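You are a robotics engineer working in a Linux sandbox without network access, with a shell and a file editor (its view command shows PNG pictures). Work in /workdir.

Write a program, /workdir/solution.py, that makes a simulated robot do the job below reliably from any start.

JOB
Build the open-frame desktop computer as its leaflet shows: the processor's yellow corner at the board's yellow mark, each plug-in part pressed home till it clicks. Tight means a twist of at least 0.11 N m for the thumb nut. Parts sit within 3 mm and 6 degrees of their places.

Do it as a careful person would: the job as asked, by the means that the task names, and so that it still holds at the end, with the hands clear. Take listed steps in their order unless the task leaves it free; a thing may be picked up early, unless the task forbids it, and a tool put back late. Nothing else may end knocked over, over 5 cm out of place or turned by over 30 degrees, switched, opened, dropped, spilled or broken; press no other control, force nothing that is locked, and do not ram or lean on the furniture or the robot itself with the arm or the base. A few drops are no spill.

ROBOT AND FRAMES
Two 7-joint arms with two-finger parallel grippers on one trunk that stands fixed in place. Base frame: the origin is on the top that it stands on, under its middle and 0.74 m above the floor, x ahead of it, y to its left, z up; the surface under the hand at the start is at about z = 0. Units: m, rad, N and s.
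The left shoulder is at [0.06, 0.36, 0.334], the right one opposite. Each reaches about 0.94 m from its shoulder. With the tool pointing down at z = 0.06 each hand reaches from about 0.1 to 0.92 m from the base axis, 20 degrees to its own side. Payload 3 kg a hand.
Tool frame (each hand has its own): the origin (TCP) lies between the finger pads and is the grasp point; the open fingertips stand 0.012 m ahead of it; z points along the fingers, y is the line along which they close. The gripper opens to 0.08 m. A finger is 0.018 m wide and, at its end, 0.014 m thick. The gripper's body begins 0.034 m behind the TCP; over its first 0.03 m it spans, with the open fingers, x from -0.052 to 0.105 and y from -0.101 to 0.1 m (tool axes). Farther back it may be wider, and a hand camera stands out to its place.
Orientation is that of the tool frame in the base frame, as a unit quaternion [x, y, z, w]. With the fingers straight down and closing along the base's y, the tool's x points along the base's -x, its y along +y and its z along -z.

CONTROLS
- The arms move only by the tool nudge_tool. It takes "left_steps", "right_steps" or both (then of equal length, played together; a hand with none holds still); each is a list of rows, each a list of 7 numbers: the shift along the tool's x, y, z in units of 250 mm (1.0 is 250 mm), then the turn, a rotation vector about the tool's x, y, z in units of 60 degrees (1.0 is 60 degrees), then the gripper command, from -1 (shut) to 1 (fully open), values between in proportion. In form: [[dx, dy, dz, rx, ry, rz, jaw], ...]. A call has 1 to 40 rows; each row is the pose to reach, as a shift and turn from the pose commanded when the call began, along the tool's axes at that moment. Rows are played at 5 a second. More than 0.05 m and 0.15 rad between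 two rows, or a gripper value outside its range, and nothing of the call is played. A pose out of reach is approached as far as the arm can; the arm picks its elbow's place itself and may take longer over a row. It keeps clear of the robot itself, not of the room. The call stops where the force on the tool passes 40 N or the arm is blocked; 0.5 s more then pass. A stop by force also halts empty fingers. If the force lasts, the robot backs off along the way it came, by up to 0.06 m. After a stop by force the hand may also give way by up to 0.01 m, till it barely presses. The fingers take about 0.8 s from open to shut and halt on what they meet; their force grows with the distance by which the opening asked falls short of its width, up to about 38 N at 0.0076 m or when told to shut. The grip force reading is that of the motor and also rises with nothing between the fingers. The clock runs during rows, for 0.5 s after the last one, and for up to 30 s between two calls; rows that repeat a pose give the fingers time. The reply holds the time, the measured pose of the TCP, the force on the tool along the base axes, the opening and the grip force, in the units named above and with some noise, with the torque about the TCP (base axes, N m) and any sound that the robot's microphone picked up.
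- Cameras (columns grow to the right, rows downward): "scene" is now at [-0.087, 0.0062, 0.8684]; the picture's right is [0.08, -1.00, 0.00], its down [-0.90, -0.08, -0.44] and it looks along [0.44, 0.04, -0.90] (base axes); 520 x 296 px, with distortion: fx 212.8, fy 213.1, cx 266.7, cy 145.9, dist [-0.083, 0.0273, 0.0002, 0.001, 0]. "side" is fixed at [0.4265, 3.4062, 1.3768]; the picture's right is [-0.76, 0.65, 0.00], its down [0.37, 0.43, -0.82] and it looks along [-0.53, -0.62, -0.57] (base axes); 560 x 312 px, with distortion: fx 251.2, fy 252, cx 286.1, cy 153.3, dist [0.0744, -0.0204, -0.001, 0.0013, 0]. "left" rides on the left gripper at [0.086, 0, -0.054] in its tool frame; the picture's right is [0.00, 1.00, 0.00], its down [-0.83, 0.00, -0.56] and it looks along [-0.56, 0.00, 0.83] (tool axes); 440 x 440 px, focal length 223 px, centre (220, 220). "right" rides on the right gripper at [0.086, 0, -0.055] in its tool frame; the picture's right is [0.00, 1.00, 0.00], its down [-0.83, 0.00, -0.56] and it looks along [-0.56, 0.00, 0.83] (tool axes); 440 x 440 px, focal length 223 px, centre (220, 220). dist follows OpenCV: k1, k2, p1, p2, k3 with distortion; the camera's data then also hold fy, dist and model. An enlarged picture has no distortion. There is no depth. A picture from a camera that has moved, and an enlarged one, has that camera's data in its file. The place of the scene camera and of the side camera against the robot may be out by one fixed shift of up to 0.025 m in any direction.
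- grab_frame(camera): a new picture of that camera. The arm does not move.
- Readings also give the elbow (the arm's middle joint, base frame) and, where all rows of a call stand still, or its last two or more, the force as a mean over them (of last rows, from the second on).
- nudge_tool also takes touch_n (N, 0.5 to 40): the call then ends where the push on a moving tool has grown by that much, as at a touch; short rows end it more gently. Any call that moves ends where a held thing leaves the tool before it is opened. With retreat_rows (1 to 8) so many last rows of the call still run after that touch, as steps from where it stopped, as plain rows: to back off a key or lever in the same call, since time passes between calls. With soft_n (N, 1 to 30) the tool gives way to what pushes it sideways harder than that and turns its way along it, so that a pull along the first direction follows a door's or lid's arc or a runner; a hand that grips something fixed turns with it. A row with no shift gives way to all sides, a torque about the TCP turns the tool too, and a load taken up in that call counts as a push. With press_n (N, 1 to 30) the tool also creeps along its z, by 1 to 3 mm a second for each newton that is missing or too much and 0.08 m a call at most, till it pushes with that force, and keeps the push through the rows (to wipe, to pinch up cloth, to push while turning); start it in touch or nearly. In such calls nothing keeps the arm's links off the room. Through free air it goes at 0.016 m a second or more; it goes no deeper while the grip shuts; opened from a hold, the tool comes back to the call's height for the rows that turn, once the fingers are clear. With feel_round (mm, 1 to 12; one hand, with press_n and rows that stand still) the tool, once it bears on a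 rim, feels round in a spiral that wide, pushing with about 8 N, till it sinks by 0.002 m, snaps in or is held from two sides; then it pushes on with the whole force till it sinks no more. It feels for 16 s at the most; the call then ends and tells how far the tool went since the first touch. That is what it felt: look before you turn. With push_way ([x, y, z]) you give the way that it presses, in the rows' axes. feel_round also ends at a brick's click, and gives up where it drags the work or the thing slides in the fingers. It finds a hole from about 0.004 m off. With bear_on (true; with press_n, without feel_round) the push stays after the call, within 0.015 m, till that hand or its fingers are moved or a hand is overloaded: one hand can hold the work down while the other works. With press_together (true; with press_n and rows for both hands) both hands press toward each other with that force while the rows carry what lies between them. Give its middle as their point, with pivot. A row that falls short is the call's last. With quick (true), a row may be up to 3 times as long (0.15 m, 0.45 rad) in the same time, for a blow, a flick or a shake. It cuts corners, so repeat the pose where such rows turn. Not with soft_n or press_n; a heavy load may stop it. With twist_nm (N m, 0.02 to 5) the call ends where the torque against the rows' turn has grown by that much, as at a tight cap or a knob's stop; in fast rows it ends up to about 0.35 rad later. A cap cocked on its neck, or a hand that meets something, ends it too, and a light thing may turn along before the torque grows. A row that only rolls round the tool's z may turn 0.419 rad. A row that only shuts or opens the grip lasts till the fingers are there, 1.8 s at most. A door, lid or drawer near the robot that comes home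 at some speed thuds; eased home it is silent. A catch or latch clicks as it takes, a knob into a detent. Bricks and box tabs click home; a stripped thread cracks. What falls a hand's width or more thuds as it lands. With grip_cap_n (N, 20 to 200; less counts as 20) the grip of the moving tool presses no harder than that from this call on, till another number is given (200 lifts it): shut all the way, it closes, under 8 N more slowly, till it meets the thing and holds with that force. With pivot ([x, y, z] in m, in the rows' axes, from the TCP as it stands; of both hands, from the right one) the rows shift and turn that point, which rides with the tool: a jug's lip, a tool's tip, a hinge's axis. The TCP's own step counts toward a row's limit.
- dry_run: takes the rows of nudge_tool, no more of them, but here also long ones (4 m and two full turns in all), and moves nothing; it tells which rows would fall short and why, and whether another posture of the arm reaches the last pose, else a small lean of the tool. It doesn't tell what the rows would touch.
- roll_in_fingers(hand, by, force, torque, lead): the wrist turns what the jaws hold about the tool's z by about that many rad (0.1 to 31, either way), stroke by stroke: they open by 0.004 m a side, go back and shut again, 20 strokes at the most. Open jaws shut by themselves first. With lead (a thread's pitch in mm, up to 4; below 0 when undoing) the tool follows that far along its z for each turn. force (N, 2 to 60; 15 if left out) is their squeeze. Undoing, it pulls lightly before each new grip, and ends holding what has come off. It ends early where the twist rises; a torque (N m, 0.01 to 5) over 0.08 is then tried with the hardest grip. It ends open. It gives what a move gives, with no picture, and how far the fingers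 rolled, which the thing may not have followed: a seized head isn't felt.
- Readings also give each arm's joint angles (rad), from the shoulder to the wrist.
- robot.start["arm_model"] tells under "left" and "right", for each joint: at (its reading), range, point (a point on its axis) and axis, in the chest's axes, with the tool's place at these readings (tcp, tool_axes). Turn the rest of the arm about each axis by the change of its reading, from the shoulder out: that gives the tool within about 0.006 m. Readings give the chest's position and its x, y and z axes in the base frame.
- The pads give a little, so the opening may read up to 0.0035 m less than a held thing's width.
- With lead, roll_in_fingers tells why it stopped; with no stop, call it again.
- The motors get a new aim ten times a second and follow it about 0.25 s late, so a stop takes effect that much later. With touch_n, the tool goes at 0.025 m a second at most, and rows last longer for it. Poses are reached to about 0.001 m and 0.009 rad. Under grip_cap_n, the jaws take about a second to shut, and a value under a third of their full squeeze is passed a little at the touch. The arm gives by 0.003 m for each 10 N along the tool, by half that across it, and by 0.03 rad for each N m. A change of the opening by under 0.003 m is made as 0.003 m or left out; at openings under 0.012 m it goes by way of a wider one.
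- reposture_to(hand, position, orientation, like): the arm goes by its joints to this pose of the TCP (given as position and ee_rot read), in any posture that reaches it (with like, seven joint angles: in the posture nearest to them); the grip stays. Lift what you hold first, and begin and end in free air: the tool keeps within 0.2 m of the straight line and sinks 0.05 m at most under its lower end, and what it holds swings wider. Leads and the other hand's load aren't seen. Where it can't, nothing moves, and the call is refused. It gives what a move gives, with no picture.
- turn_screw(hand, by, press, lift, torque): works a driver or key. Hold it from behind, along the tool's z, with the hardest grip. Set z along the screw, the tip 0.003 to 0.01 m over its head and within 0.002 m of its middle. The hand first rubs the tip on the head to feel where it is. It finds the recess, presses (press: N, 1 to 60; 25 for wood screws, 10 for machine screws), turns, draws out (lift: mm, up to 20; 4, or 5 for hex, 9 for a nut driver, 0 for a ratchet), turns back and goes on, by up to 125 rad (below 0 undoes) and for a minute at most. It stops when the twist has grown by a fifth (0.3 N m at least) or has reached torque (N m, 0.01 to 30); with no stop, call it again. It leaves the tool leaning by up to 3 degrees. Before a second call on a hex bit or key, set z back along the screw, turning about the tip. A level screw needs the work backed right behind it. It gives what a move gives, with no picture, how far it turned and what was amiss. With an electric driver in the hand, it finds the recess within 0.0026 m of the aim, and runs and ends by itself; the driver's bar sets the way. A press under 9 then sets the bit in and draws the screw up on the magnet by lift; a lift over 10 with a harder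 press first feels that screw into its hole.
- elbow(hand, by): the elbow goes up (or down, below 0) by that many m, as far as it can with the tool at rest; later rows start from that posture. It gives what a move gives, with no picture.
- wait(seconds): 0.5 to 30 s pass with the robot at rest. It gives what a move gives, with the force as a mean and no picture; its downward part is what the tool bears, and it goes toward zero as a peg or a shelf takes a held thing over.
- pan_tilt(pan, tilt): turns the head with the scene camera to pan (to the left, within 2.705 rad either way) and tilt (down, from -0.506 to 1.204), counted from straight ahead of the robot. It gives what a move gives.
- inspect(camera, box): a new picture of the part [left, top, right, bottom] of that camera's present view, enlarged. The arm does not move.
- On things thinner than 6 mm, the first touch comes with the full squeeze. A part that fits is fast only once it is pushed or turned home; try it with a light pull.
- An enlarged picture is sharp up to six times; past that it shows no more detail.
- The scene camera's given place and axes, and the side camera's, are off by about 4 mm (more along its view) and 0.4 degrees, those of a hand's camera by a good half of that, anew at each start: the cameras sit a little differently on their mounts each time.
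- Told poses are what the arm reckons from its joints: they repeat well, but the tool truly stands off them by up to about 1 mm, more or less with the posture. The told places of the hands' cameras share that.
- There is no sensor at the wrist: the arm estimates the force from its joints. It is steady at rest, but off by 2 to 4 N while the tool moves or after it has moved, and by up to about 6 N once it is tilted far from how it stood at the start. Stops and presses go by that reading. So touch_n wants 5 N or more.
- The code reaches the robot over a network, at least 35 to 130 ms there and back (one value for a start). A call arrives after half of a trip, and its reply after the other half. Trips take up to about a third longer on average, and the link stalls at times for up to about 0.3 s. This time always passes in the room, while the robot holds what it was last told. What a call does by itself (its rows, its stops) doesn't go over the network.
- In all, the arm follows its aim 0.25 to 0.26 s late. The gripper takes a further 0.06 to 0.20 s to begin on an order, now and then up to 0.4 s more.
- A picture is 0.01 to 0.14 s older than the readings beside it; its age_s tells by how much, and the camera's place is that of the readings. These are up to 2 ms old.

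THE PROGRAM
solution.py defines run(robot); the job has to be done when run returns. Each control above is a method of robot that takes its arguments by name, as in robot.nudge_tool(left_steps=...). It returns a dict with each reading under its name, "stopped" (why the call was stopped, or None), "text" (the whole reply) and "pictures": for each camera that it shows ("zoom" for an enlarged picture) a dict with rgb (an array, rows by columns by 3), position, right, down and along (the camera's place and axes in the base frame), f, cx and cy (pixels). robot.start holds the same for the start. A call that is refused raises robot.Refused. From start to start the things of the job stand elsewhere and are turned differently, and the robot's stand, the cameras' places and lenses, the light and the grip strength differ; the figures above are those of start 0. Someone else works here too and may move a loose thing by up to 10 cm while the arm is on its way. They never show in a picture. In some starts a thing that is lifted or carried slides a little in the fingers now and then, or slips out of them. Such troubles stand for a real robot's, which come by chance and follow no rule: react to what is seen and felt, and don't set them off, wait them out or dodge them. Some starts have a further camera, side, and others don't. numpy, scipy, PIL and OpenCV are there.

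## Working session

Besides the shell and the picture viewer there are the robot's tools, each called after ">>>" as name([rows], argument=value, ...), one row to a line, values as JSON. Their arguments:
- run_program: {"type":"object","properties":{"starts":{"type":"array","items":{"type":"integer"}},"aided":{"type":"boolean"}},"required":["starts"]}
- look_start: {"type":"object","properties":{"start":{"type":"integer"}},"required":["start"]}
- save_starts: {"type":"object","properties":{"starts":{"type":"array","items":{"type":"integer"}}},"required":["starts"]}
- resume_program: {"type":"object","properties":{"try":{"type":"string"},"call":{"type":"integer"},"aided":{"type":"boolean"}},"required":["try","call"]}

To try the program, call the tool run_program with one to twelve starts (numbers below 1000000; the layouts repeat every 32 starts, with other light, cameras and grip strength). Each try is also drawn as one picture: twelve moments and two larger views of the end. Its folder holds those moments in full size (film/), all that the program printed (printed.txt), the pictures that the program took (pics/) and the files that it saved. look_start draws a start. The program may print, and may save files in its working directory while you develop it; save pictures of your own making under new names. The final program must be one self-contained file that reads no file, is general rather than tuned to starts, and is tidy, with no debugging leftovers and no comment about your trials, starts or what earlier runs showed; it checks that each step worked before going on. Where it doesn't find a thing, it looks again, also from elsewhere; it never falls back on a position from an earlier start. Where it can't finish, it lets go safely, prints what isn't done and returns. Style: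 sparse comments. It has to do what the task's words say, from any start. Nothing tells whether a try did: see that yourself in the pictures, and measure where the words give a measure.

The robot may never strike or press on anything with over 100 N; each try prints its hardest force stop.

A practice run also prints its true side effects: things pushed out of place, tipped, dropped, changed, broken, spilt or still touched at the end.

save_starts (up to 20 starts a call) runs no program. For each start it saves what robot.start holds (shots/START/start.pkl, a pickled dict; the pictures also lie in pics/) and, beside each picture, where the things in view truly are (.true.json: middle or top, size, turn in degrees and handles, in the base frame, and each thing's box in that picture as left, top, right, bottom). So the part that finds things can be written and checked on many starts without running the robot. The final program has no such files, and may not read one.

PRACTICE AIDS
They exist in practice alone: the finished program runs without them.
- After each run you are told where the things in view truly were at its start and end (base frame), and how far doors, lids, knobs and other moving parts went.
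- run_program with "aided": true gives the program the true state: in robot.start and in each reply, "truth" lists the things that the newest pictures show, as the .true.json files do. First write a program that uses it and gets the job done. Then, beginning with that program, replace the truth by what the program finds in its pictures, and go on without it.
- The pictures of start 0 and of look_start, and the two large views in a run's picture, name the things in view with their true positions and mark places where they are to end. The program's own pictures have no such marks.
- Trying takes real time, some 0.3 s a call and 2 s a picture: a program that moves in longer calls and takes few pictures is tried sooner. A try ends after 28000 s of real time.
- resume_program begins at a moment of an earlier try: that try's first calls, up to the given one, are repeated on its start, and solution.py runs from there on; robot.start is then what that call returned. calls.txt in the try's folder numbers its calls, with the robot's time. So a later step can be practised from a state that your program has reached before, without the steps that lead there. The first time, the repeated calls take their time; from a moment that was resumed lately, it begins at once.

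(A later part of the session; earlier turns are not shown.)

```bash
cd /workdir && ls dev && wc -l dev/*.py && cat mk.py
```

```text
arm1.py
ck.py
dbg.py
dev.py
e1.py
e2.py
kin0.py
lib0.py
m1.py
m2.py
m3.py
off.py
p0_base.py
p1_fit.py
p2_find.py
p2_parts.py
p3_arm.py
p4_hand.py
p5_bench.py
p6_grip.py
p7_job.py
    53 dev/arm1.py
     6 dev/ck.py
    10 dev/dbg.py
    61 dev/dev.py
    23 dev/e1.py
    18 dev/e2.py
    35 dev/kin0.py
    36 dev/lib0.py
    21 dev/m1.py
    12 dev/m2.py
    15 dev/m3.py
   131 dev/off.py
    78 dev/p0_base.py
   294 dev/p1_fit.py
   162 dev/p2_find.py
   129 dev/p2_parts.py
   180 dev/p3_arm.py
   237 dev/p4_hand.py
   179 dev/p5_bench.py
   183 dev/p6_grip.py
   242 dev/p7_job.py
  2105 total
"""mk.py final | mk.py dev [main.py] [TRY LABEL]"""
import sys,glob,base64,pickle,re
parts=sorted(glob.glob('dev/p[0-9]_*.py'))
src=''.join(open(p).read() for p in parts)
if sys.argv[1]=='final':
    src=''.join(l for l in src.splitlines(True) if not l.rstrip().endswith('#dbg'))
    src=src.rstrip()+'\n'
else:
    src+='\n'+open('dev/dev.py').read()+'\nSTATE = None\n'
    if len(sys.argv)>4:
        d=open(f'runs/{sys.argv[3]}/ck_{sys.argv[4]}.pk','rb').read()
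        src+='STATE = base64.b64decode(%r)\n'%base64.b64encode(d).decode(); print('try',sys.argv[3],'call',pickle.loads(d)[0])
    src+=open('dev/'+sys.argv[2]).read()
open('solution.py','w').write(src); compile(src,'solution.py','exec')
```

```bash
cd /workdir && cat dev/p0_base.py dev/p1_fit.py
```

```text
"""Builds the open-frame desktop computer. Lengths are in mm, angles in degrees unless named otherwise."""
import functools
import itertools

import cv2
import numpy as np
from scipy.ndimage import median_filter, percentile_filter
from scipy.optimize import least_squares
from scipy.spatial import ConvexHull
from scipy.spatial.transform import Rotation

norm = np.linalg.norm


class Trouble(Exception):
    pass


# ---------------------------------------------------------------- poses

def pose(x=0.0, y=0.0, z=0.0, rx=0.0, ry=0.0, rz=0.0):
    T = np.eye(4)
    T[:3, :3] = Rotation.from_euler('xyz', [rx, ry, rz], degrees=True).as_matrix()
    T[:3, 3] = x, y, z
    return T


def twist(v):
    T = np.eye(4)
    T[:3, :3] = Rotation.from_rotvec(v[3:], degrees=True).as_matrix()
    T[:3, 3] = v[:3]
    return T


def untwist(T):
    return np.r_[T[:3, 3], Rotation.from_matrix(T[:3, :3]).as_rotvec(degrees=True)]


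def inv(T):
    S = np.eye(4)
    S[:3, :3] = T[:3, :3].T
    S[:3, 3] = -T[:3, :3].T @ T[:3, 3]
    return S


def apply(T, P):
    return np.asarray(P, float) @ T[:3, :3].T + T[:3, 3]


def shifted(T, x=0.0, y=0.0, z=0.0):
    return pose(x, y, z) @ T


def yaw_of(T):
    return np.degrees(np.arctan2(T[1, 0], T[0, 0]))


def tilt_of(T):
    return np.degrees(np.arccos(np.clip(T[2, 2], -1, 1)))


def wrap(angle, period=360.0):
    return (angle + period / 2) % period - period / 2


def unit(v):
    return v / np.maximum(norm(v, axis=-1, keepdims=True), 1e-9)


def gap(A, B):
    d = untwist(inv(A) @ B)
    return norm(d[:3]), norm(d[3:])


def near(A, B, shift, turn):
    return bool((np.array(gap(A, B)) < (shift, turn)).all())


# ---------------------------------------------------------------- shapes and their fit to pictures

def features(rgb):
    c = np.log(np.asarray(rgb, np.float32) + 12)
    r, g, b = c[..., 0], c[..., 1], c[..., 2]
    return np.stack([0.3 * r + 0.5 * g + 0.2 * b, r - g, 0.5 * (r + g) - b], -1)


# Tones as `features` gives them: brightness, red against green, yellow against blue.
PAINT = dict(
    any=None, table=(4.78, 0.02, 0.06), frame=(3.97, 0, -0.05), stripe=(4.75, 0.58, 0.68), pcb=(4.25, -0.38, 0.08),
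    gold=(4.7, 0.22, 0.7), cream=(5.15, 0.03, 0.13), black=(4.0, 0, 0.02), steel=(5.0, 0.03, 0.08),
    red=(4.15, 1.3, 0.8), teal=(4.2, -1.15, -0.48), orange=(4.9, 0.62, 0.87), purple=(4.4, 0.7, -0.5),
    yellow=(5.1, 0.25, 1.15), rack=(4.75, 0.32, 0.61), white=(5.38, 0.03, 0.09), blue=(4.1, -0.35, -0.6),
    green=(4.6, -0.8, 0.25), fins=(4.8, 0.03, 0.08), mouth=None, finger=None)
PAINTS = list(PAINT)
TONES = np.array([c or (0, 0, 0) for c in PAINT.values()])
KNOWN = np.array([c is not None for c in PAINT.values()])
TELLING = KNOWN & np.array([p != 'steel' for p in PAINTS])
PALE = np.array([p in ('cream', 'white') for p in PAINTS])
HALO = 1.0  # pixels by which blur may swell or shrink an outline


class Solid:
    """A convex body. Edges blunter than `crease` degrees count only where they are its outline."""

    def __init__(self, points, paint, crease=40.0, weight=1.0):
        self.points = np.asarray(points, float)
        self.paint, self.crease, self.weight = paint, crease, weight
        hull = ConvexHull(self.points)
        planes = hull.equations
        self.planes = planes[np.unique(planes.round(5), axis=0, return_index=True)[1]]
        self.edges = []
        for i, (corners, others) in enumerate(zip(hull.simplices, hull.neighbors)):
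            for k, j in enumerate(others):
                if j > i and planes[i, :3] @ planes[j, :3] < 0.99999:
                    self.edges.append((*self.points[np.delete(corners, k)], planes[i, :3], planes[j, :3]))

    def moved(self, T):
        return Solid(apply(T, self.points), self.paint, self.crease, self.weight)


def box(x0, x1, y0, y1, z0, z1, paint, bevel=0.0, **more):
    corners = np.array(list(itertools.product((x0, x1), (y0, y1), (z0, z1))), float)
    if not bevel:
        return Solid(corners, paint, **more)
    inward = np.sign(corners.mean(0) - corners) * bevel
    return Solid(np.vstack([corners + inward * m for m in 1 - np.eye(3)]), paint, crease=80.0, **more)


def prism(outline, z0, z1, paint, **more):
    return Solid([(x, y, z) for x, y in outline for z in (z0, z1)], paint, **more)


def circle(x, y, r, n=24):
    a = np.arange(n) * 2 * np.pi / n
    return np.c_[x + r * np.cos(a), y + r * np.sin(a)]


def lathe(x, y, profile, paint, n=24, **more):
    return Solid([(*p, z) for r, z in profile for p in circle(x, y, r, n)], paint, **more)


def disc(x, y, r, z, paint, n=24, **more):
    return prism(circle(x, y, r, n), z - 0.02, z, paint, **more)


def rounded(x0, x1, y0, y1, r):
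    return np.vstack([circle(x, y, r, 16) for x in (x0 + r, x1 - r) for y in (y0 + r, y1 - r)])


class Shape:
    def __init__(self, solids, step=2.0):
        self.solids = list(solids)
        self.planes = np.vstack([s.planes for s in self.solids])
        self.first = np.cumsum([0] + [len(s.planes) for s in self.solids])
        self.paint = np.array([PAINTS.index(s.paint) for s in self.solids])
        self.middles = np.array([s.points.mean(0) for s in self.solids])
        self.radii = np.array([norm(s.points - m, axis=1).max() for s, m in zip(self.solids, self.middles)])
        self.points = np.vstack([s.points for s in self.solids])
        self.middle, self.half = (self.points.min(0) + self.points.max(0)) / 2, np.ptp(self.points, axis=0) / 2
        rows = []
        for i, s in enumerate(self.solids):
            for a, b, n1, n2 in s.edges:
                length = norm(b - a)
                if length > 0.25 and s.weight:
                    n = max(1, round(length / step))
                    sharp = n1 @ n2 < np.cos(np.radians(s.crease))
                    share = s.weight * min(1.0, 1.5 * length / n / step)
                    rows += [np.r_[a + (b - a) * (k + 0.5) / n, (b - a) / length, n1, n2, sharp, share, i]
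                             for k in range(n)]
        self.samples = np.array(rows).reshape(-1, 15)

    def distance(self, P):
        """A lower bound on each point's distance; below zero inside."""
        return np.maximum.reduceat(P @ self.planes[:, :3].T + self.planes[:, 3], self.first[:-1], axis=1).min(1)

    def cast(self, eye, rays):
        """Distance, paint and face normal of the first hit of each unit ray."""
        far = np.full(len(rays), np.inf)
        paint, normal = np.zeros(len(rays), int), np.zeros((len(rays), 3))
        to = self.middles - eye
        near = (to * to).sum(1) - (rays @ to.T) ** 2 < self.radii ** 2
        for i in np.flatnonzero(near.any(0)):
            ids = np.flatnonzero(near[:, i])
            planes = self.planes[self.first[i]:self.first[i + 1]]
            slope = rays[ids] @ planes[:, :3].T
            t = -(planes[:, :3] @ eye + planes[:, 3]) / np.where(np.abs(slope) < 1e-9, 1e-9, slope)
            entry = np.where(slope < -1e-9, t, -np.inf)
            face, enter = entry.argmax(1), entry.max(1)
            hit = (enter < np.where(slope >= -1e-9, t, np.inf).min(1)) & (enter > 0) & (enter < far[ids])
            far[ids[hit]], paint[ids[hit]], normal[ids[hit]] = enter[hit], self.paint[i], planes[face[hit], :3]
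        return far, paint, normal


class View:
    """A picture with its camera's pose T, and the (shape, pose) pairs known to stand in it."""

    def __init__(self, picture, T, others=()):
        self.rgb = np.ascontiguousarray(picture['rgb'], np.uint8)
        self.f, self.c = picture['f'], np.array([picture['cx'], picture['cy']]) - 0.5
        self.T, self.others, self.moving = T, list(others), {}
        self.size = np.array(self.rgb.shape[1::-1])
        self.blurred = {}

    def tones(self, blur):
        if blur not in self.blurred:
            self.blurred[blur] = features(cv2.GaussianBlur(self.rgb.astype(np.float32), (0, 0), blur))
        return self.blurred[blur]

    def project(self, P):
        Q = apply(inv(self.T), P)
        return Q[..., :2] / np.maximum(Q[..., 2:], 1.0) * self.f + self.c

    def rays(self, uv):
        xy = (np.asarray(uv, float) - self.c) / self.f
        return unit(np.concatenate([xy, np.ones_like(xy[..., :1])], -1) @ self.T[:3, :3].T)

    def on_level(self, uv, z):
        rays = self.rays(uv)
        return self.T[:3, 3] + rays * ((z - self.T[2, 3]) / np.minimum(rays[..., 2:], -1e-3))

    def inside(self, uv, margin=2.0):
        return ((uv >= margin) & (uv <= self.size - 1 - margin)).all(-1)

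    def sample(self, uv, blur=0.8):
        flat = uv.reshape(-1, 2).astype(np.float32)
        grid = np.vstack([flat, np.zeros((256 - len(flat) % 256, 2), np.float32)]).reshape(-1, 256, 2)
        out = cv2.remap(self.tones(blur), grid, None, cv2.INTER_LINEAR, borderMode=cv2.BORDER_REPLICATE)
        return out.reshape(-1, 3)[:len(flat)].reshape(*uv.shape[:-1], 3)

    def cast(self, uv, things):
        rays = self.rays(uv)
        far, paint = np.full(len(rays), np.inf), np.zeros(len(rays), int)
        normal, which = np.zeros((len(rays), 3)), np.full(len(rays), -1)
        for i, (shape, T) in enumerate(things):
            d, p, n = shape.cast(apply(inv(T), self.T[:3, 3]), rays @ T[:3, :3])
            hit = d < far
            far[hit], paint[hit], normal[hit], which[hit] = d[hit], p[hit], n[hit] @ T[:3, :3].T, i
        return far, paint, normal, which


class Outline:
    """The edges that a shape at pose T shows in a view, with the change of tone expected across each."""

    def __init__(self, shape, T, view, ground='any', most=900):
        s = shape.samples
        sight = apply(inv(T), view.T[:3, 3]) - s[:, :3]
        a, b = (s[:, 6:9] * sight).sum(1) > 0, (s[:, 9:12] * sight).sum(1) > 0
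        keep = ((a != b) | (a & b & (s[:, 12] > 0))) & view.inside(view.project(apply(T, s[:, :3])), 4)
        s = s[keep]
        if len(s) > most:
            s = s[np.random.default_rng(0).choice(len(s), most, replace=False)]
        P = apply(T, s[:, :3])
        uv = view.project(P)
        along = view.project(apply(T, s[:, :3] + s[:, 3:6])) - uv
        across = unit(along) @ np.array([[0.0, 1.0], [-1.0, 0.0]])
        far = norm(P - view.T[:3, 3], axis=1)
        aside = np.maximum(0.8, 0.15 * view.f / far)[:, None] * across
        things = [(shape, T)] + view.others
        (d1, p1, n1, w1), (d2, p2, n2, w2) = (view.cast(uv + k * aside, things) for k in (-1, 1))
        slack = 1.0 + 4 * far / view.f
        own = ((w1 == 0) & (d1 < far + 3 * slack)) | ((w2 == 0) & (d2 < far + 3 * slack))
        seen = own & (view.cast(uv, things)[0] > far - 0.6) & (np.minimum(d1, d2) > far - 3 * slack)
        p1, p2 = (np.where(w < 0, PAINTS.index(ground), p) for p, w in ((p1, w1), (p2, w2)))
        flush = (p1 == p2) & ((n1 * n2).sum(1) > 0.9)
        keep = seen & ~flush & (norm(along, axis=1) > 0.3 * view.f / far)
        change = (TONES[p2] - TONES[p1]) * (KNOWN[p1] & KNOWN[p2])[:, None]
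        change[:, 0] *= (PALE[p1] | PALE[p2]) & (np.abs(change[:, 0]) > 0.7)
        self.view, self.points, self.uv, self.across = view, s[keep, :3], uv[keep], across[keep]
        self.change = (unit(change) * (norm(change, axis=1) > 0.3)[:, None])[keep]
        self.weight = (s[:, 13] * np.where(p1 == p2, 0.35, 1.0))[keep]
        self.scale = (view.f / far)[keep]
        self.outward = ((w1 == 0) * 1.0 - (w2 == 0))[keep]
        self.samples = s[keep]  #dbg

    def strength(self, step):
        """How well changes of tone `step` (samples, places, 3) pass for these edges."""
        size = norm(step, axis=-1)
        agree = (step * self.change[:, None]).sum(-1) / (size + 1e-6)
        signed = self.change.any(1)[:, None]
        return size * np.where(signed, np.clip(0.45 + agree, 0, 1), 1.0)

    def profile(self, reach, stride):
        k = np.arange(-reach - 1, reach + 2) * stride
        tones = self.view.sample(self.uv[:, None] + k[:, None] * self.across[:, None], round(0.7 * stride, 1))
        return self.strength(tones[:, 2:] - tones[:, :-2])

    def slopes(self, T, axes):
        """Pixels that each edge moves across itself per mm or degree of a twist in the frame `axes`."""
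        P = apply(inv(axes) @ T, self.points)
        return np.stack([((self.view.project(apply(axes @ twist(0.05 * e), P)) - self.uv) * self.across).sum(1)
                         for e in np.eye(6)], 1) / 0.05


def soft(strength):
    return strength ** 2 / (strength ** 2 + 0.12 ** 2)


def peaks(outline, reach, stride):
    r = outline.profile(reach + 1, stride)
    left, mid, right = r[:, :-2], r[:, 1:-1], r[:, 2:]
    k = np.arange(-reach, reach + 1)
    value = np.where((mid >= left) & (mid > right), mid / (mid + 0.25) * np.exp(-(k / reach) ** 2), 0)
    i, j = np.arange(len(r)), value.argmax(1)
    a, b, c = left[i, j], mid[i, j], right[i, j]
    return (k[j] + 0.5 * (c - a) / np.maximum(2 * b - a - c, 1e-6)) * stride, soft(b) * (value[i, j] > 0)


class Fit:
    def __init__(self, T, score, count):
        self.T, self.score = T, score * count / (count + 4)


def refine(shape, T, views, free, ground='any', frame=None, reach=(1.5, 0.8, 0.5, 0.4)):
    """Least-squares fit of the edges. `free`: how far the pose may be off along the six axes of `frame`."""
    free = np.maximum(np.r_[free, HALO], 1e-4)
    local = pose(*shape.middle) if frame is None else inv(T) @ frame
    total, score, count = np.zeros(7), 0.0, 0.0
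    for span in reach:
        outlines = [o for o in (Outline(shape, T, v, ground) for v in views) if len(o.uv) > 3]
        if not outlines:
            return Fit(T, 0.0, 0.0)
        axes, rows = T @ local, []
        for o in outlines:
            pixels = max(2.0, span * np.median(o.scale))
            stride = max(1.0, round(pixels / 6))
            offset, found = peaks(o, int(np.ceil(pixels / stride)), stride)
            trust = np.full(len(o.uv), min(1.0, 100 / o.weight.sum()) / (0.4 * max(1.0, span * np.median(o.scale))) ** 2)
            rows.append(np.c_[o.slopes(T, axes), o.outward, offset, found, o.weight, trust, np.full(len(o.uv), pixels)])
        rows = np.vstack(rows)
        J, (offset, found, weight, trust, pixels) = rows[:, :7], rows[:, 7:].T
        step = np.zeros(7)
        for width in (1.0, 0.6, 0.4, 0.3, 0.3):
            w = trust * weight * found / (1 + ((offset - J @ step) / (width * pixels)) ** 2) ** 2
            step = np.linalg.solve(J.T * w @ J + np.diag(free ** -2.0), J.T * w @ offset - total / free ** 2)
        T, total[:6] = axes @ twist(step[:6]) @ inv(local), total[:6] + step[:6]
        good = found * np.exp(-((offset - J @ step) / (0.6 * pixels)) ** 2)
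        score, count = (weight * good).sum() / weight.sum(), weight.sum()
    return Fit(T, score, count)


def scan(shape, T, views, shifts, ground='any', grain=1.0, most=300):
    """Scores the shape at pose T moved by each of `shifts`; `grain` is their spacing."""
    total, count = np.zeros(len(shifts)), 8.0
    for view in views:
        o = Outline(shape, T, view, ground, most)
        if len(o.uv) < 4:
            continue
        stride = max(1.0, round(0.6 * grain * np.median(o.scale)))
        uv = view.project(apply(T, o.points)[:, None] + shifts)
        a, b = (view.sample(uv + k * stride * o.across[:, None], round(0.7 * stride, 1)) for k in (-1, 1))
        total += o.weight @ (soft(0.6 * o.strength(b - a)) * view.inside(uv))
        count += o.weight.sum()
    return total / count


def grid(spans, grain):
    return np.array(list(itertools.product(*(np.arange(-round(s / grain), round(s / grain) + 1) * grain
                                             for s in spans))))


def search(shape, guesses, views, shifts, free, ground='any', grain=1.0, frame=None, tries=3):
    """Tries each guess at each shift and refines the best few."""
    ranked = []
    for T in guesses:
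        scores = scan(shape, T, views, shifts, ground, grain)
        ranked.append((scores.max(), shifted(T, *shifts[scores.argmax()])))
    ranked.sort(key=lambda pair: -pair[0])
    reach = tuple(r for r in (4.0, 2.5) if r < 1.6 * grain) + (1.5, 0.8, 0.5, 0.4)
    fits = [refine(shape, T, views, free, ground, frame, reach) for _, T in ranked[:tries]]
    return max(fits, key=lambda fit: fit.score)
```

```bash
cd /workdir && cat dev/p2_parts.py dev/p2_find.py
```

```text
# ---------------------------------------------------------------- the parts
# Each has its origin under its middle, with x to the right, y to the rear and z up as the leaflet draws it.

SIGNS = list(itertools.product((-1, 1), (-1, 1)))
UPRIGHT, UPSIDE_DOWN = [pose()], [pose(rx=180)]
ON_X, ON_Y = [pose(ry=90), pose(ry=-90)], [pose(rx=90), pose(rx=-90)]
STUDS = [(76 * x, 76 * y) for x, y in SIGNS]
BOARD_ON_STAND = 23.0


class Part:
    """`body`: the box to grip; `turns`: its symmetry about z (0 if round); `rests`: how it may lie."""

    def __init__(self, name, solids, body=None, turns=1, rests=UPRIGHT, fallen=(), step=1.5):
        self.name, self.shape, self.turns = name, Shape(solids, step), turns
        self.body = None if body is None else np.reshape(body, (3, 2)).astype(float)
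        self.rests, self.fallen = list(rests), list(fallen)
        self.radius = norm(self.shape.points - self.shape.middle, axis=1).max()

    def balls(self, T):
        """Balls that cover the part at pose T."""
        counts = np.ceil(self.shape.half / 14).astype(int)
        cell = self.shape.half / counts
        middles = list(itertools.product(*((2 * np.arange(n) + 1 - n) * c for n, c in zip(counts, cell))))
        return np.c_[apply(T, self.shape.middle + middles), np.full(len(middles), norm(cell))]


def block(x, y, a, b, z0, z1, paint, **more):
    return box(x - a, x + a, y - b, y + b, z0, z1, paint, **more)


def socket(x, y, a, b, top, wall, paint, foot=0.0):
    return [block(x, y, a, b, foot, top, paint), block(x, y, a - wall, b - wall, top, top + 0.02, 'mouth')]


def ring(r, height, paint):
    return [lathe(0, 0, [(r - 0.5, 0), (r, 0.5), (r, height - 0.5), (r - 0.5, height)], paint, 32, crease=50),
            disc(0, 0, 2.8, height + 0.03, 'mouth', 20, weight=0.4), disc(0, 0, 2.8, -0.01, 'mouth', 20, weight=0.4)]


def corner_mark(x, y, z):
    return prism([(x, y), (x + 12, y), (x, y + 12)], z, z + 0.05, 'yellow')


def board_solids():
    solids = [block(0, 0, 85, 85, -3, 0, 'pcb'), box(-85, -60.3, -51.2, 56, -0.5, 30, 'steel', bevel=0.6),
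              block(-14, -47, 43, 10.7, 0, 3, 'black'), block(-10, 12, 23.75, 23.75, 0, 3, 'black'),
              block(-10, 12, 17.1, 17.1, 0, 3.05, 'gold'), corner_mark(-41.35, -19.33, 0)]
    solids += [disc(x, y, 5.5, 0.03, 'gold') for x, y in STUDS]
    for row in [(-36, 73, 13.4, 3.7, 7, 1.6, 'black'), (4, 73, 9.15, 5.4, 12, 1.8, 'steel'),
                (35, 4, 3.5, 66, 7.4, 1.55, 'black'), (56, 4, 3.5, 66, 7.4, 1.55, 'black'),
                (77, 4, 6.5, 27, 12, 1.85, 'cream'), (76, -46, 5.35, 7.9, 9, 1.6, 'black'),
                (-11, -71, 45, 3.9, 11.5, 2.1, 'cream')]:
        solids += socket(*row)
    for a, b in SIGNS:
        solids += [block(-10 + 22.85 * a, 12 + 18.05 * b, 1.45, 6.25, 3, 5.9, 'steel'),
                   block(-10 + 18.05 * a, 12 + 22.85 * b, 6.25, 1.45, 3, 5.9, 'steel'),
                   block(-14 + 38.2 * a, -47 + 12.15 * b, 6.1, 0.85, 0, 7.3, 'black')]
    for a in (-1, 1):
        solids += [block(-14 + 43.05 * a, -47, 1.25, 13, 0, 7.3, 'black'),
                   lathe(-10, 12 + 36.5 * a, [(1.8, 0), (1.8, 17), (0.8, 19)], 'gold', 12)]
    for y in range(-12, 44, 11):
        solids += [block(-52.4, y, 3.25, 3.25, 0, 6, 'frame'), lathe(-45, y, [(2.5, 0), (2.5, 5.7)], 'steel', 12)]
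    return solids


def holder_solids():
    solids = [prism(rounded(-115, 115, -117.5, 117.5, 6), 0, 8, 'rack')]
    for x, y, a, b, top in [(-88, 35, 6.5, 68.5, 15), (-50, 35, 6.5, 68.5, 15), (-5, 60, 8.8, 29.3, 18),
                            (85, 73, 15.4, 6, 14), (85, 25, 11.4, 7.5, 18), (0, -97.3, 59.5, 3.4, 19.5)]:
        solids.append(block(x, y, a, b, 8, top, 'rack'))
    return solids + socket(35, -12, 8, 10.4, 15.5, 5.2, 'rack', 8) + socket(-20, -85, 47.5, 6.7, 17, 5.4, 'rack', 8)


LEAFLET = Part('leaflet', [block(0, 148.5, 210, 148.5, -2, 0, 'white').moved(pose(rx=63))], step=6)
MAT = Part('mat', [box(-620, 630, -900, 0, -2, 0, 'table')], step=6)
FOOTING = Part('robot', [lathe(0, 0, [(54, 0), (54, 20), (44, 70)], 'frame'), box(-80, 68, -30, 30, 60, 135, 'black')] + [
    solid.moved(pose(60, y)) for y in (-360, 360) for solid in (
        prism([(14, -96), (14, 96), (-140, -74), (-140, 74)], 0, 16, 'white'),
        Solid([(*p, z) for x, r, z in ((0, 74, 0), (0, 74, 30), (0, 57, 140), (-90, 66, 0), (-90, 60, 95))
               for p in circle(x, 0, r)], 'white'),
        lathe(0, 0, [(58, 140), (58, 333)], 'white'))], step=5)
FRAME = Part('frame', [prism(rounded(-107.1, 107.1, -107.1, 107.1, 11.6), 1.6, 11.9, 'frame'),
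                       box(-100.4, 100.4, -105.3, -97.4, 12, 12.2, 'stripe')]
             + [lathe(x, y, [(2.1, 12), (2.1, 36.7), (1.05, 38.2)], 'white', 16) for x, y in STUDS], step=2)
STUD = Part('stud', [lathe(0, 0, [(2.1, 0), (2.1, 7.7), (1.05, 9.2)], 'white')], step=0.5)
HOLDER = Part('card holder', holder_solids(), step=2.5)
PAD = Part('processor block', [block(0, 0, 16, 26, 0, 14, 'white', bevel=0.6)], turns=2)
BOARD = Part('main board', board_solids(), (-85, -60.3, -51.2, 56, 7, 30))
SPACER = Part('spacer', ring(6, 14, 'gold'),
              (-6, 6, -6, 6, 0, 14), 0, fallen=ON_X[:1], step=0.7)
NUT = Part('thumb nut', ring(7.95, 10, 'red'), (-8, 8, -8, 8, 0, 10), 0, fallen=ON_X[:1], step=0.7)
DRIVE = Part('drive', [block(0, 0, 39.7, 9.95, 0, 2, 'black'), block(0, 0, 39.7, 9.95, 2, 9.5, 'teal')]
             + [block(0, 4.5 * k, 39.7, 0.92, 9.5, 12.5, 'teal') for k in range(-2, 3)],
             (-39.7, 39.7, -10, 10, 0, 12.5), 2, fallen=ON_Y[:1] + UPSIDE_DOWN)
PROCESSOR = Part('processor', [block(0, 0, 20, 20, 0, 1.4, 'pcb'), block(0, 0, 16.5, 16.5, 1.4, 4.5, 'steel', bevel=0.35),
                               corner_mark(-15, -15, 4.5)],
                 (-16.5, 16.5, -16.5, 16.5, 1.4, 4.5), fallen=UPSIDE_DOWN, step=1)
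STICK = Part('boot stick', [block(0, 0, 6, 2.25, 0, 11, 'steel'), block(0, 0, 8.9, 3.95, 10.5, 42.3, 'yellow', bevel=1.2)],
             (-9, 9, -4, 4, 11, 42), 2, (), ON_Y[:1], step=1)
WIRELESS = Part('wireless card', [block(0, 0, 10.4, 0.8, 0, 32, 'pcb'), box(-9, 9, -3.2, -0.8, 8, 29, 'steel')],
                (-10.4, 10.4, -3.2, 0.8, 8, 32), 1, (), ON_Y, step=1)
SINK = Part('heat sink', [block(3.04 * k, 0, 0.7, 28, 8, 34, 'fins', weight=1.0 if abs(k) == 9 else 0.12) for k in range(-9, 10)]
            + [block(0, 0, 28, 28, 4.7, 8, 'fins'), block(0, 0, 18, 18, 0, 4.7, 'steel', weight=0),
               block(0, 0, 7.55, 42.4, 4.7, 7.5, 'steel')]
            + [disc(0, y, 2.8, 7.53, 'mouth', 16) for y in (-36.5, 36.5)]
            + [lathe(23.5 * a, 23.5 * b, [(1.5, 34), (1.5, 39), (1, 40)], 'steel', 12) for a, b in SIGNS],
            (-28, 28, -28, 28, 8, 34), 2, fallen=ON_X[:1] + UPSIDE_DOWN)
FAN = Part('fan', [block(0, 0, 28, 28, 0, 14, 'orange'), disc(0, 0, 25.8, 14.03, 'black', 48)]
           + [disc(23.5 * a, 23.5 * b, 1.85, 14.03, 'mouth', 12) for a, b in SIGNS],
           (-28, 28, -28, 28, 0, 14), 4, fallen=ON_X[:1])
MEMORY = Part('memory module', [block(0, 0, 0.7, 63, 0, 7, 'pcb'), block(0, 0, 3, 66.2, 6.5, 33.7, 'red', bevel=0.4),
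                                box(-3.4, 3.4, 29.8, 62.3, 27, 34, 'white')],
              (-3, 3, -66, 66, 7, 33.7), 1, (), ON_X)
POWER = Part('power module', [block(0, 0, 3.4, 24, 0, 11, 'black'), block(0, 0, 4.5, 24.8, 10.5, 40, 'purple', bevel=0.6)],
             (-4.5, 4.5, -25, 25, 11, 40), 2, (), ON_X[:1])
BUTTON = Part('power button', [block(0, 0, 2.45, 5, 0, 8, 'black'), block(0, 0, 7.9, 7.9, 7.9, 24, 'white', bevel=0.8),
                               lathe(0, 0, [(5.4, 24), (5.4, 25.5)], 'green')],
              (-8, 8, -8, 8, 8, 24), 2, ON_X[:1] + ON_Y[:1], UPRIGHT + UPSIDE_DOWN, step=0.8)
CARD = Part('graphics card', [box(-58, 92, -0.8, 1.8, 9, 66, 'black'), block(0, 0, 42, 0.8, 4.2, 9, 'black'),
                              box(-42, -31.1, -0.8, 0.8, 0, 4.2, 'gold'), box(-28.9, 42, -0.8, 0.8, 0, 4.2, 'gold'),
                              box(-54, 90, -17, -0.8, 11, 65.5, 'blue', bevel=0.8), box(-59.3, -58, -17, 1.8, 9, 70, 'steel')],
            (-54, 90, -17, 1.8, 9, 66), 1, ON_Y[:1], ON_Y[1:] + UPRIGHT + UPSIDE_DOWN)

IN_HOLDER = [(MEMORY, pose(-88, 35, 9)), (MEMORY, pose(-50, 35, 9)), (POWER, pose(-5, 60, 9)),
             (STICK, pose(85, 25, 9)), (WIRELESS, pose(85, 73, 9))]
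STOCKED = Part('card holder', HOLDER.shape.solids + [s.moved(T) for part, T in IN_HOLDER for s in part.shape.solids], step=2.5)


# ---------------------------------------------------------------- finding parts in a picture

TABLE, GOLD, FINS = (PAINTS.index(p) for p in ('table', 'gold', 'fins'))


def paint_distance(tones, paint):
    """Squared distance from a paint, which may look paler or stronger, and darker or brighter, than it is."""
    hue, grey = TONES[paint, 1:] - TONES[TABLE, 1:], tones[..., 1:3] - TONES[TABLE, 1:]
    strong = norm(hue)
    share = np.clip(grey @ hue / (strong ** 2 + 1e-6), 0.5, 1.3)
    off = norm(grey - share[..., None] * hue, axis=-1) / (0.1 + 0.12 * strong)
    glare = (tones[..., 0] > 5.25) & (paint == GOLD)
    return np.minimum(np.where(glare, 1.0, 9.0),
                      off ** 2 + ((tones[..., 0] - TONES[paint, 0]) / (0.3 + 0.45 * min(strong, 1.0))) ** 2)


def likeness(tones, paint, under):
    """From -1 to 1: is this tone rather the paint, or what would be seen there without it?"""
    if paint == FINS:
        return np.clip(np.minimum(2 * np.log(tones[..., 3] / 1.7), 3 - 0.5 * paint_distance(tones, paint)), -1, 1)
    other = np.zeros(tones.shape[:-1])
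    for p in np.unique(under):
        other = np.where(under == p, paint_distance(tones, p), other)
    return np.clip((np.minimum(other, 6.0) - paint_distance(tones, paint)) / 4, -1, 1)


class Sight:
    """A view with the light taken out, judged by the things known to be in it."""

    def __init__(self, view):
        self.view = view
        u, v = np.meshgrid(*(np.arange(2, n, 5.0) for n in view.size))
        uv = np.stack([u, v], -1)
        _, paint, _, which = view.cast(uv.reshape(-1, 2), view.others)
        self.under = np.where(which < 0, TABLE, paint).reshape(u.shape)
        light = view.sample(uv, 1.5) - TONES[self.under]
        self.light = np.stack([median_filter(light[..., k], 27, mode='mirror') for k in range(3)], -1)
        rough = cv2.GaussianBlur(np.abs(view.tones(0.6)[..., 0] - view.tones(2.0)[..., 0]), (0, 0), 2.0)[2::5, 2::5]
        self.rough = (rough + 1e-3) / (percentile_filter(rough, 20, 27, mode='mirror') + 2e-3)

    def at(self, uv):
        j, i = np.moveaxis(np.clip(np.round((uv - 2) / 5).astype(int), 0, np.array(self.under.shape[::-1]) - 1), -1, 0)
        return np.concatenate([self.view.sample(uv) - self.light[i, j], self.rough[i, j, None]], -1), self.under[i, j]

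    def painted(self, shape, T):
        """How well the faces of the shape at pose T show their paints, and what share of it is in sight."""
        corners = self.view.project(apply(T, shape.points))
        uv = np.random.default_rng(0).uniform(corners.min(0), corners.max(0), (900, 2))
        whole = (self.view.cast(uv, [(shape, T)])[3] == 0).sum()
        uv = uv[self.view.inside(uv)]
        _, paint, normal, which = self.view.cast(uv, [(shape, T)] + self.view.others)
        tones, under = self.at(uv)
        weight = (which == 0) * (0.3 + np.maximum(normal[:, 2], 0))
        total, count = 0.0, 1e-6
        for p in np.unique(paint[(which == 0) & TELLING[paint]]):
            w = weight * (paint == p)
            total += w @ likeness(tones, p, under) / np.sqrt(w.sum())
            count += np.sqrt(w.sum())
        return total / count, (which == 0).sum() / (whole + 1)


class TopView:
    """A picture redrawn as a map of the bench, on which outlines are looked for."""
    LEVEL = 10.0

    def __init__(self, sight, grain, bounds):
        self.sight, self.grain, view = sight, grain, sight.view
        corners = view.on_level(np.array([(0, 0), (0, 1), (1, 0), (1, 1)]) * view.size, self.LEVEL)[:, :2]
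        self.origin = np.maximum(corners.min(0), bounds[0])
        counts = np.maximum((np.minimum(corners.max(0), bounds[1]) - self.origin) // grain, 4).astype(int)
        x, y = np.meshgrid(*(np.arange(2 * n) * grain / 2 for n in counts), indexing='ij')
        uv = view.project(np.stack([x + self.origin[0], y + self.origin[1], 0 * x + self.LEVEL], -1))
        self.seen = view.inside(uv)[::2, ::2]
        self.tones, self.under = sight.at(uv[::2, ::2])
        dx, dy = np.gradient(cv2.GaussianBlur(view.sample(uv), (0, 0), 0.7), axis=(0, 1))
        steps = [soft(2 * norm(dx * np.cos(a) + dy * np.sin(a), axis=-1)) for a in np.arange(8, dtype=np.float32) * np.pi / 8]
        self.layers = {k: self.seen * cv2.dilate(steps[k] - 0.6 * steps[k - 4], np.ones((3, 3)))[::2, ::2] for k in range(8)}

    def layer(self, key):
        if key not in self.layers:
            self.layers[key] = (self.seen * likeness(self.tones, PAINTS.index(key), self.under)).astype(np.float32)
        return self.layers[key]

    def matches(self, part, rest, most):
        """The best few poses of the part as it lies that way up, each with a score."""
        T, points, angles, paints, weights = stencil(part, rest)
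        eye = self.sight.view.T[:3, 3]
        flat = points[:, :2] * ((eye[2] - self.LEVEL) / (eye[2] - points[:, 2:])) / self.grain
        pad = int(norm(flat, axis=1).max()) + 2
        layers = {key: np.pad(self.layer(key), pad) for key in [*range(8), *set(paints)]}
        span = 360 / max(1, part.turns) if abs(rest[2, 2]) > 0.9 else 360
        count = 1 if part.turns == 0 and abs(rest[2, 2]) > 0.9 else int(np.clip(pad * 2.6, 24, 90) * span / 360)
        (n, m), scores = self.seen.shape, []
        for yaw in np.arange(count) * span / count:
            keys = np.round((angles + yaw) / 22.5).astype(int) % 8
            total = np.zeros((n, m), np.float32)
            for (i, j), key, w in zip(np.round(flat @ pose(rz=yaw)[:2, :2].T).astype(int) + pad, [*keys, *paints], weights):
                total += w * layers[key][i:i + n, j:j + m]
            scores.append(total)
        best, turn = np.max(scores, 0), np.argmax(scores, 0)
        tops = np.argwhere((best >= cv2.dilate(best, np.ones((7, 7)))) & self.seen)
        found = []
        for i, j in sorted(tops, key=lambda ij: -best[ij[0], ij[1]])[:most]:
            spot = np.r_[self.origin + self.grain * np.array([i, j]), self.LEVEL]
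            spot = eye + (spot - eye) * (eye[2] - np.median(points[:, 2])) / (eye[2] - self.LEVEL)
            found.append((best[i, j], pose(spot[0], spot[1], rz=turn[i, j] * span / count) @ T))
        return found


def level_under(point, things):
    down = np.array([[0.0, 0.0, -1.0]])
    drops = [shape.cast(apply(inv(T), (point[0], point[1], 900)), down @ T[:3, :3])[0][0] for shape, T in things]
    return 900 - min(drops + [900])


def spot(top, part, rests, most, highest=16.0):
    """Places where the part seems to lie, on nothing taller than `highest`, as (score, pose)."""
    sight, view, found = top.sight, top.sight.view, []
    for rest in rests:
        for match, T in top.matches(part, rest, most):
            middle, eye = apply(T, part.shape.middle), view.T[:3, 3]
            level = level_under(middle, view.others)
            if match < 0.42 or level > highest:
                continue
            T = shifted(T, *((eye - middle) * level / (eye[2] - middle[2])))
            spin = 5 if part.turns or abs(rest[2, 2]) < 0.9 else 0
            fit = refine(part.shape, T, [view], (3, 3, 2, 1, 1, spin), 'table', pose(*apply(T, part.shape.middle)),
                         top.grain * np.array([1.5, 1.0, 0.7, 0.6]))
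            paints, share = sight.painted(part.shape, fit.T)
            if share > 0.45:
                middle, height = apply(fit.T, part.shape.middle), apply(T, part.shape.middle)[2]
                middle = eye + (middle - eye) * (eye[2] - height) / (eye[2] - middle[2])
                T = pose(*middle, rz=yaw_of(fit.T @ inv(T))) @ pose(*-apply(T, part.shape.middle)) @ T
                found.append((0.5 * match + (0.4 * fit.score + 0.15 * paints) * share, T))
    return sorted(found, key=lambda pair: -pair[0])


def laid(part, rest):
    points = apply(rest, part.shape.points)
    low, high = points.min(0), points.max(0)
    return shifted(rest, -(low[0] + high[0]) / 2, -(low[1] + high[1]) / 2, -low[2])


def stencil(part, rest):
    """Edge points with their directions and face points with their paints, as seen from straight above."""
    T, rng = laid(part, rest), np.random.default_rng(1)
    f = 200 * 2000 / part.radius
    view = View(dict(rgb=np.zeros((440, 440, 3)), f=f, cx=220, cy=220), pose(0.1, 0.1, 2000, rx=180))
    outline = Outline(part.shape, T, view, 'table', 3000)
    edges = np.searchsorted(np.cumsum(outline.weight), (np.arange(56) + 0.5) / 56 * outline.weight.sum())
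    uv = rng.uniform(20, 420, (3000, 2))
    far, paint, _, which = view.cast(uv, [(part.shape, T)])
    faces, shares = [], []
    for p in np.unique(paint[(which == 0) & TELLING[paint]]):
        ids = np.flatnonzero((paint == p) & (which == 0))
        faces += list(ids[:round(0.4 * np.sqrt(len(ids)))])
    points = np.vstack([apply(T, outline.points[edges]), view.T[:3, 3] + view.rays(uv[faces]) * far[faces, None]])
    angles = np.degrees(np.arctan2(-outline.across[edges, 1], outline.across[edges, 0]))
    weights = np.r_[np.full(56, 1 / 56), np.full(len(faces), 0.5 / max(1, len(faces)))].astype(np.float32)
    return T, points, angles, [PAINTS[p] for p in paint[faces]], weights
```

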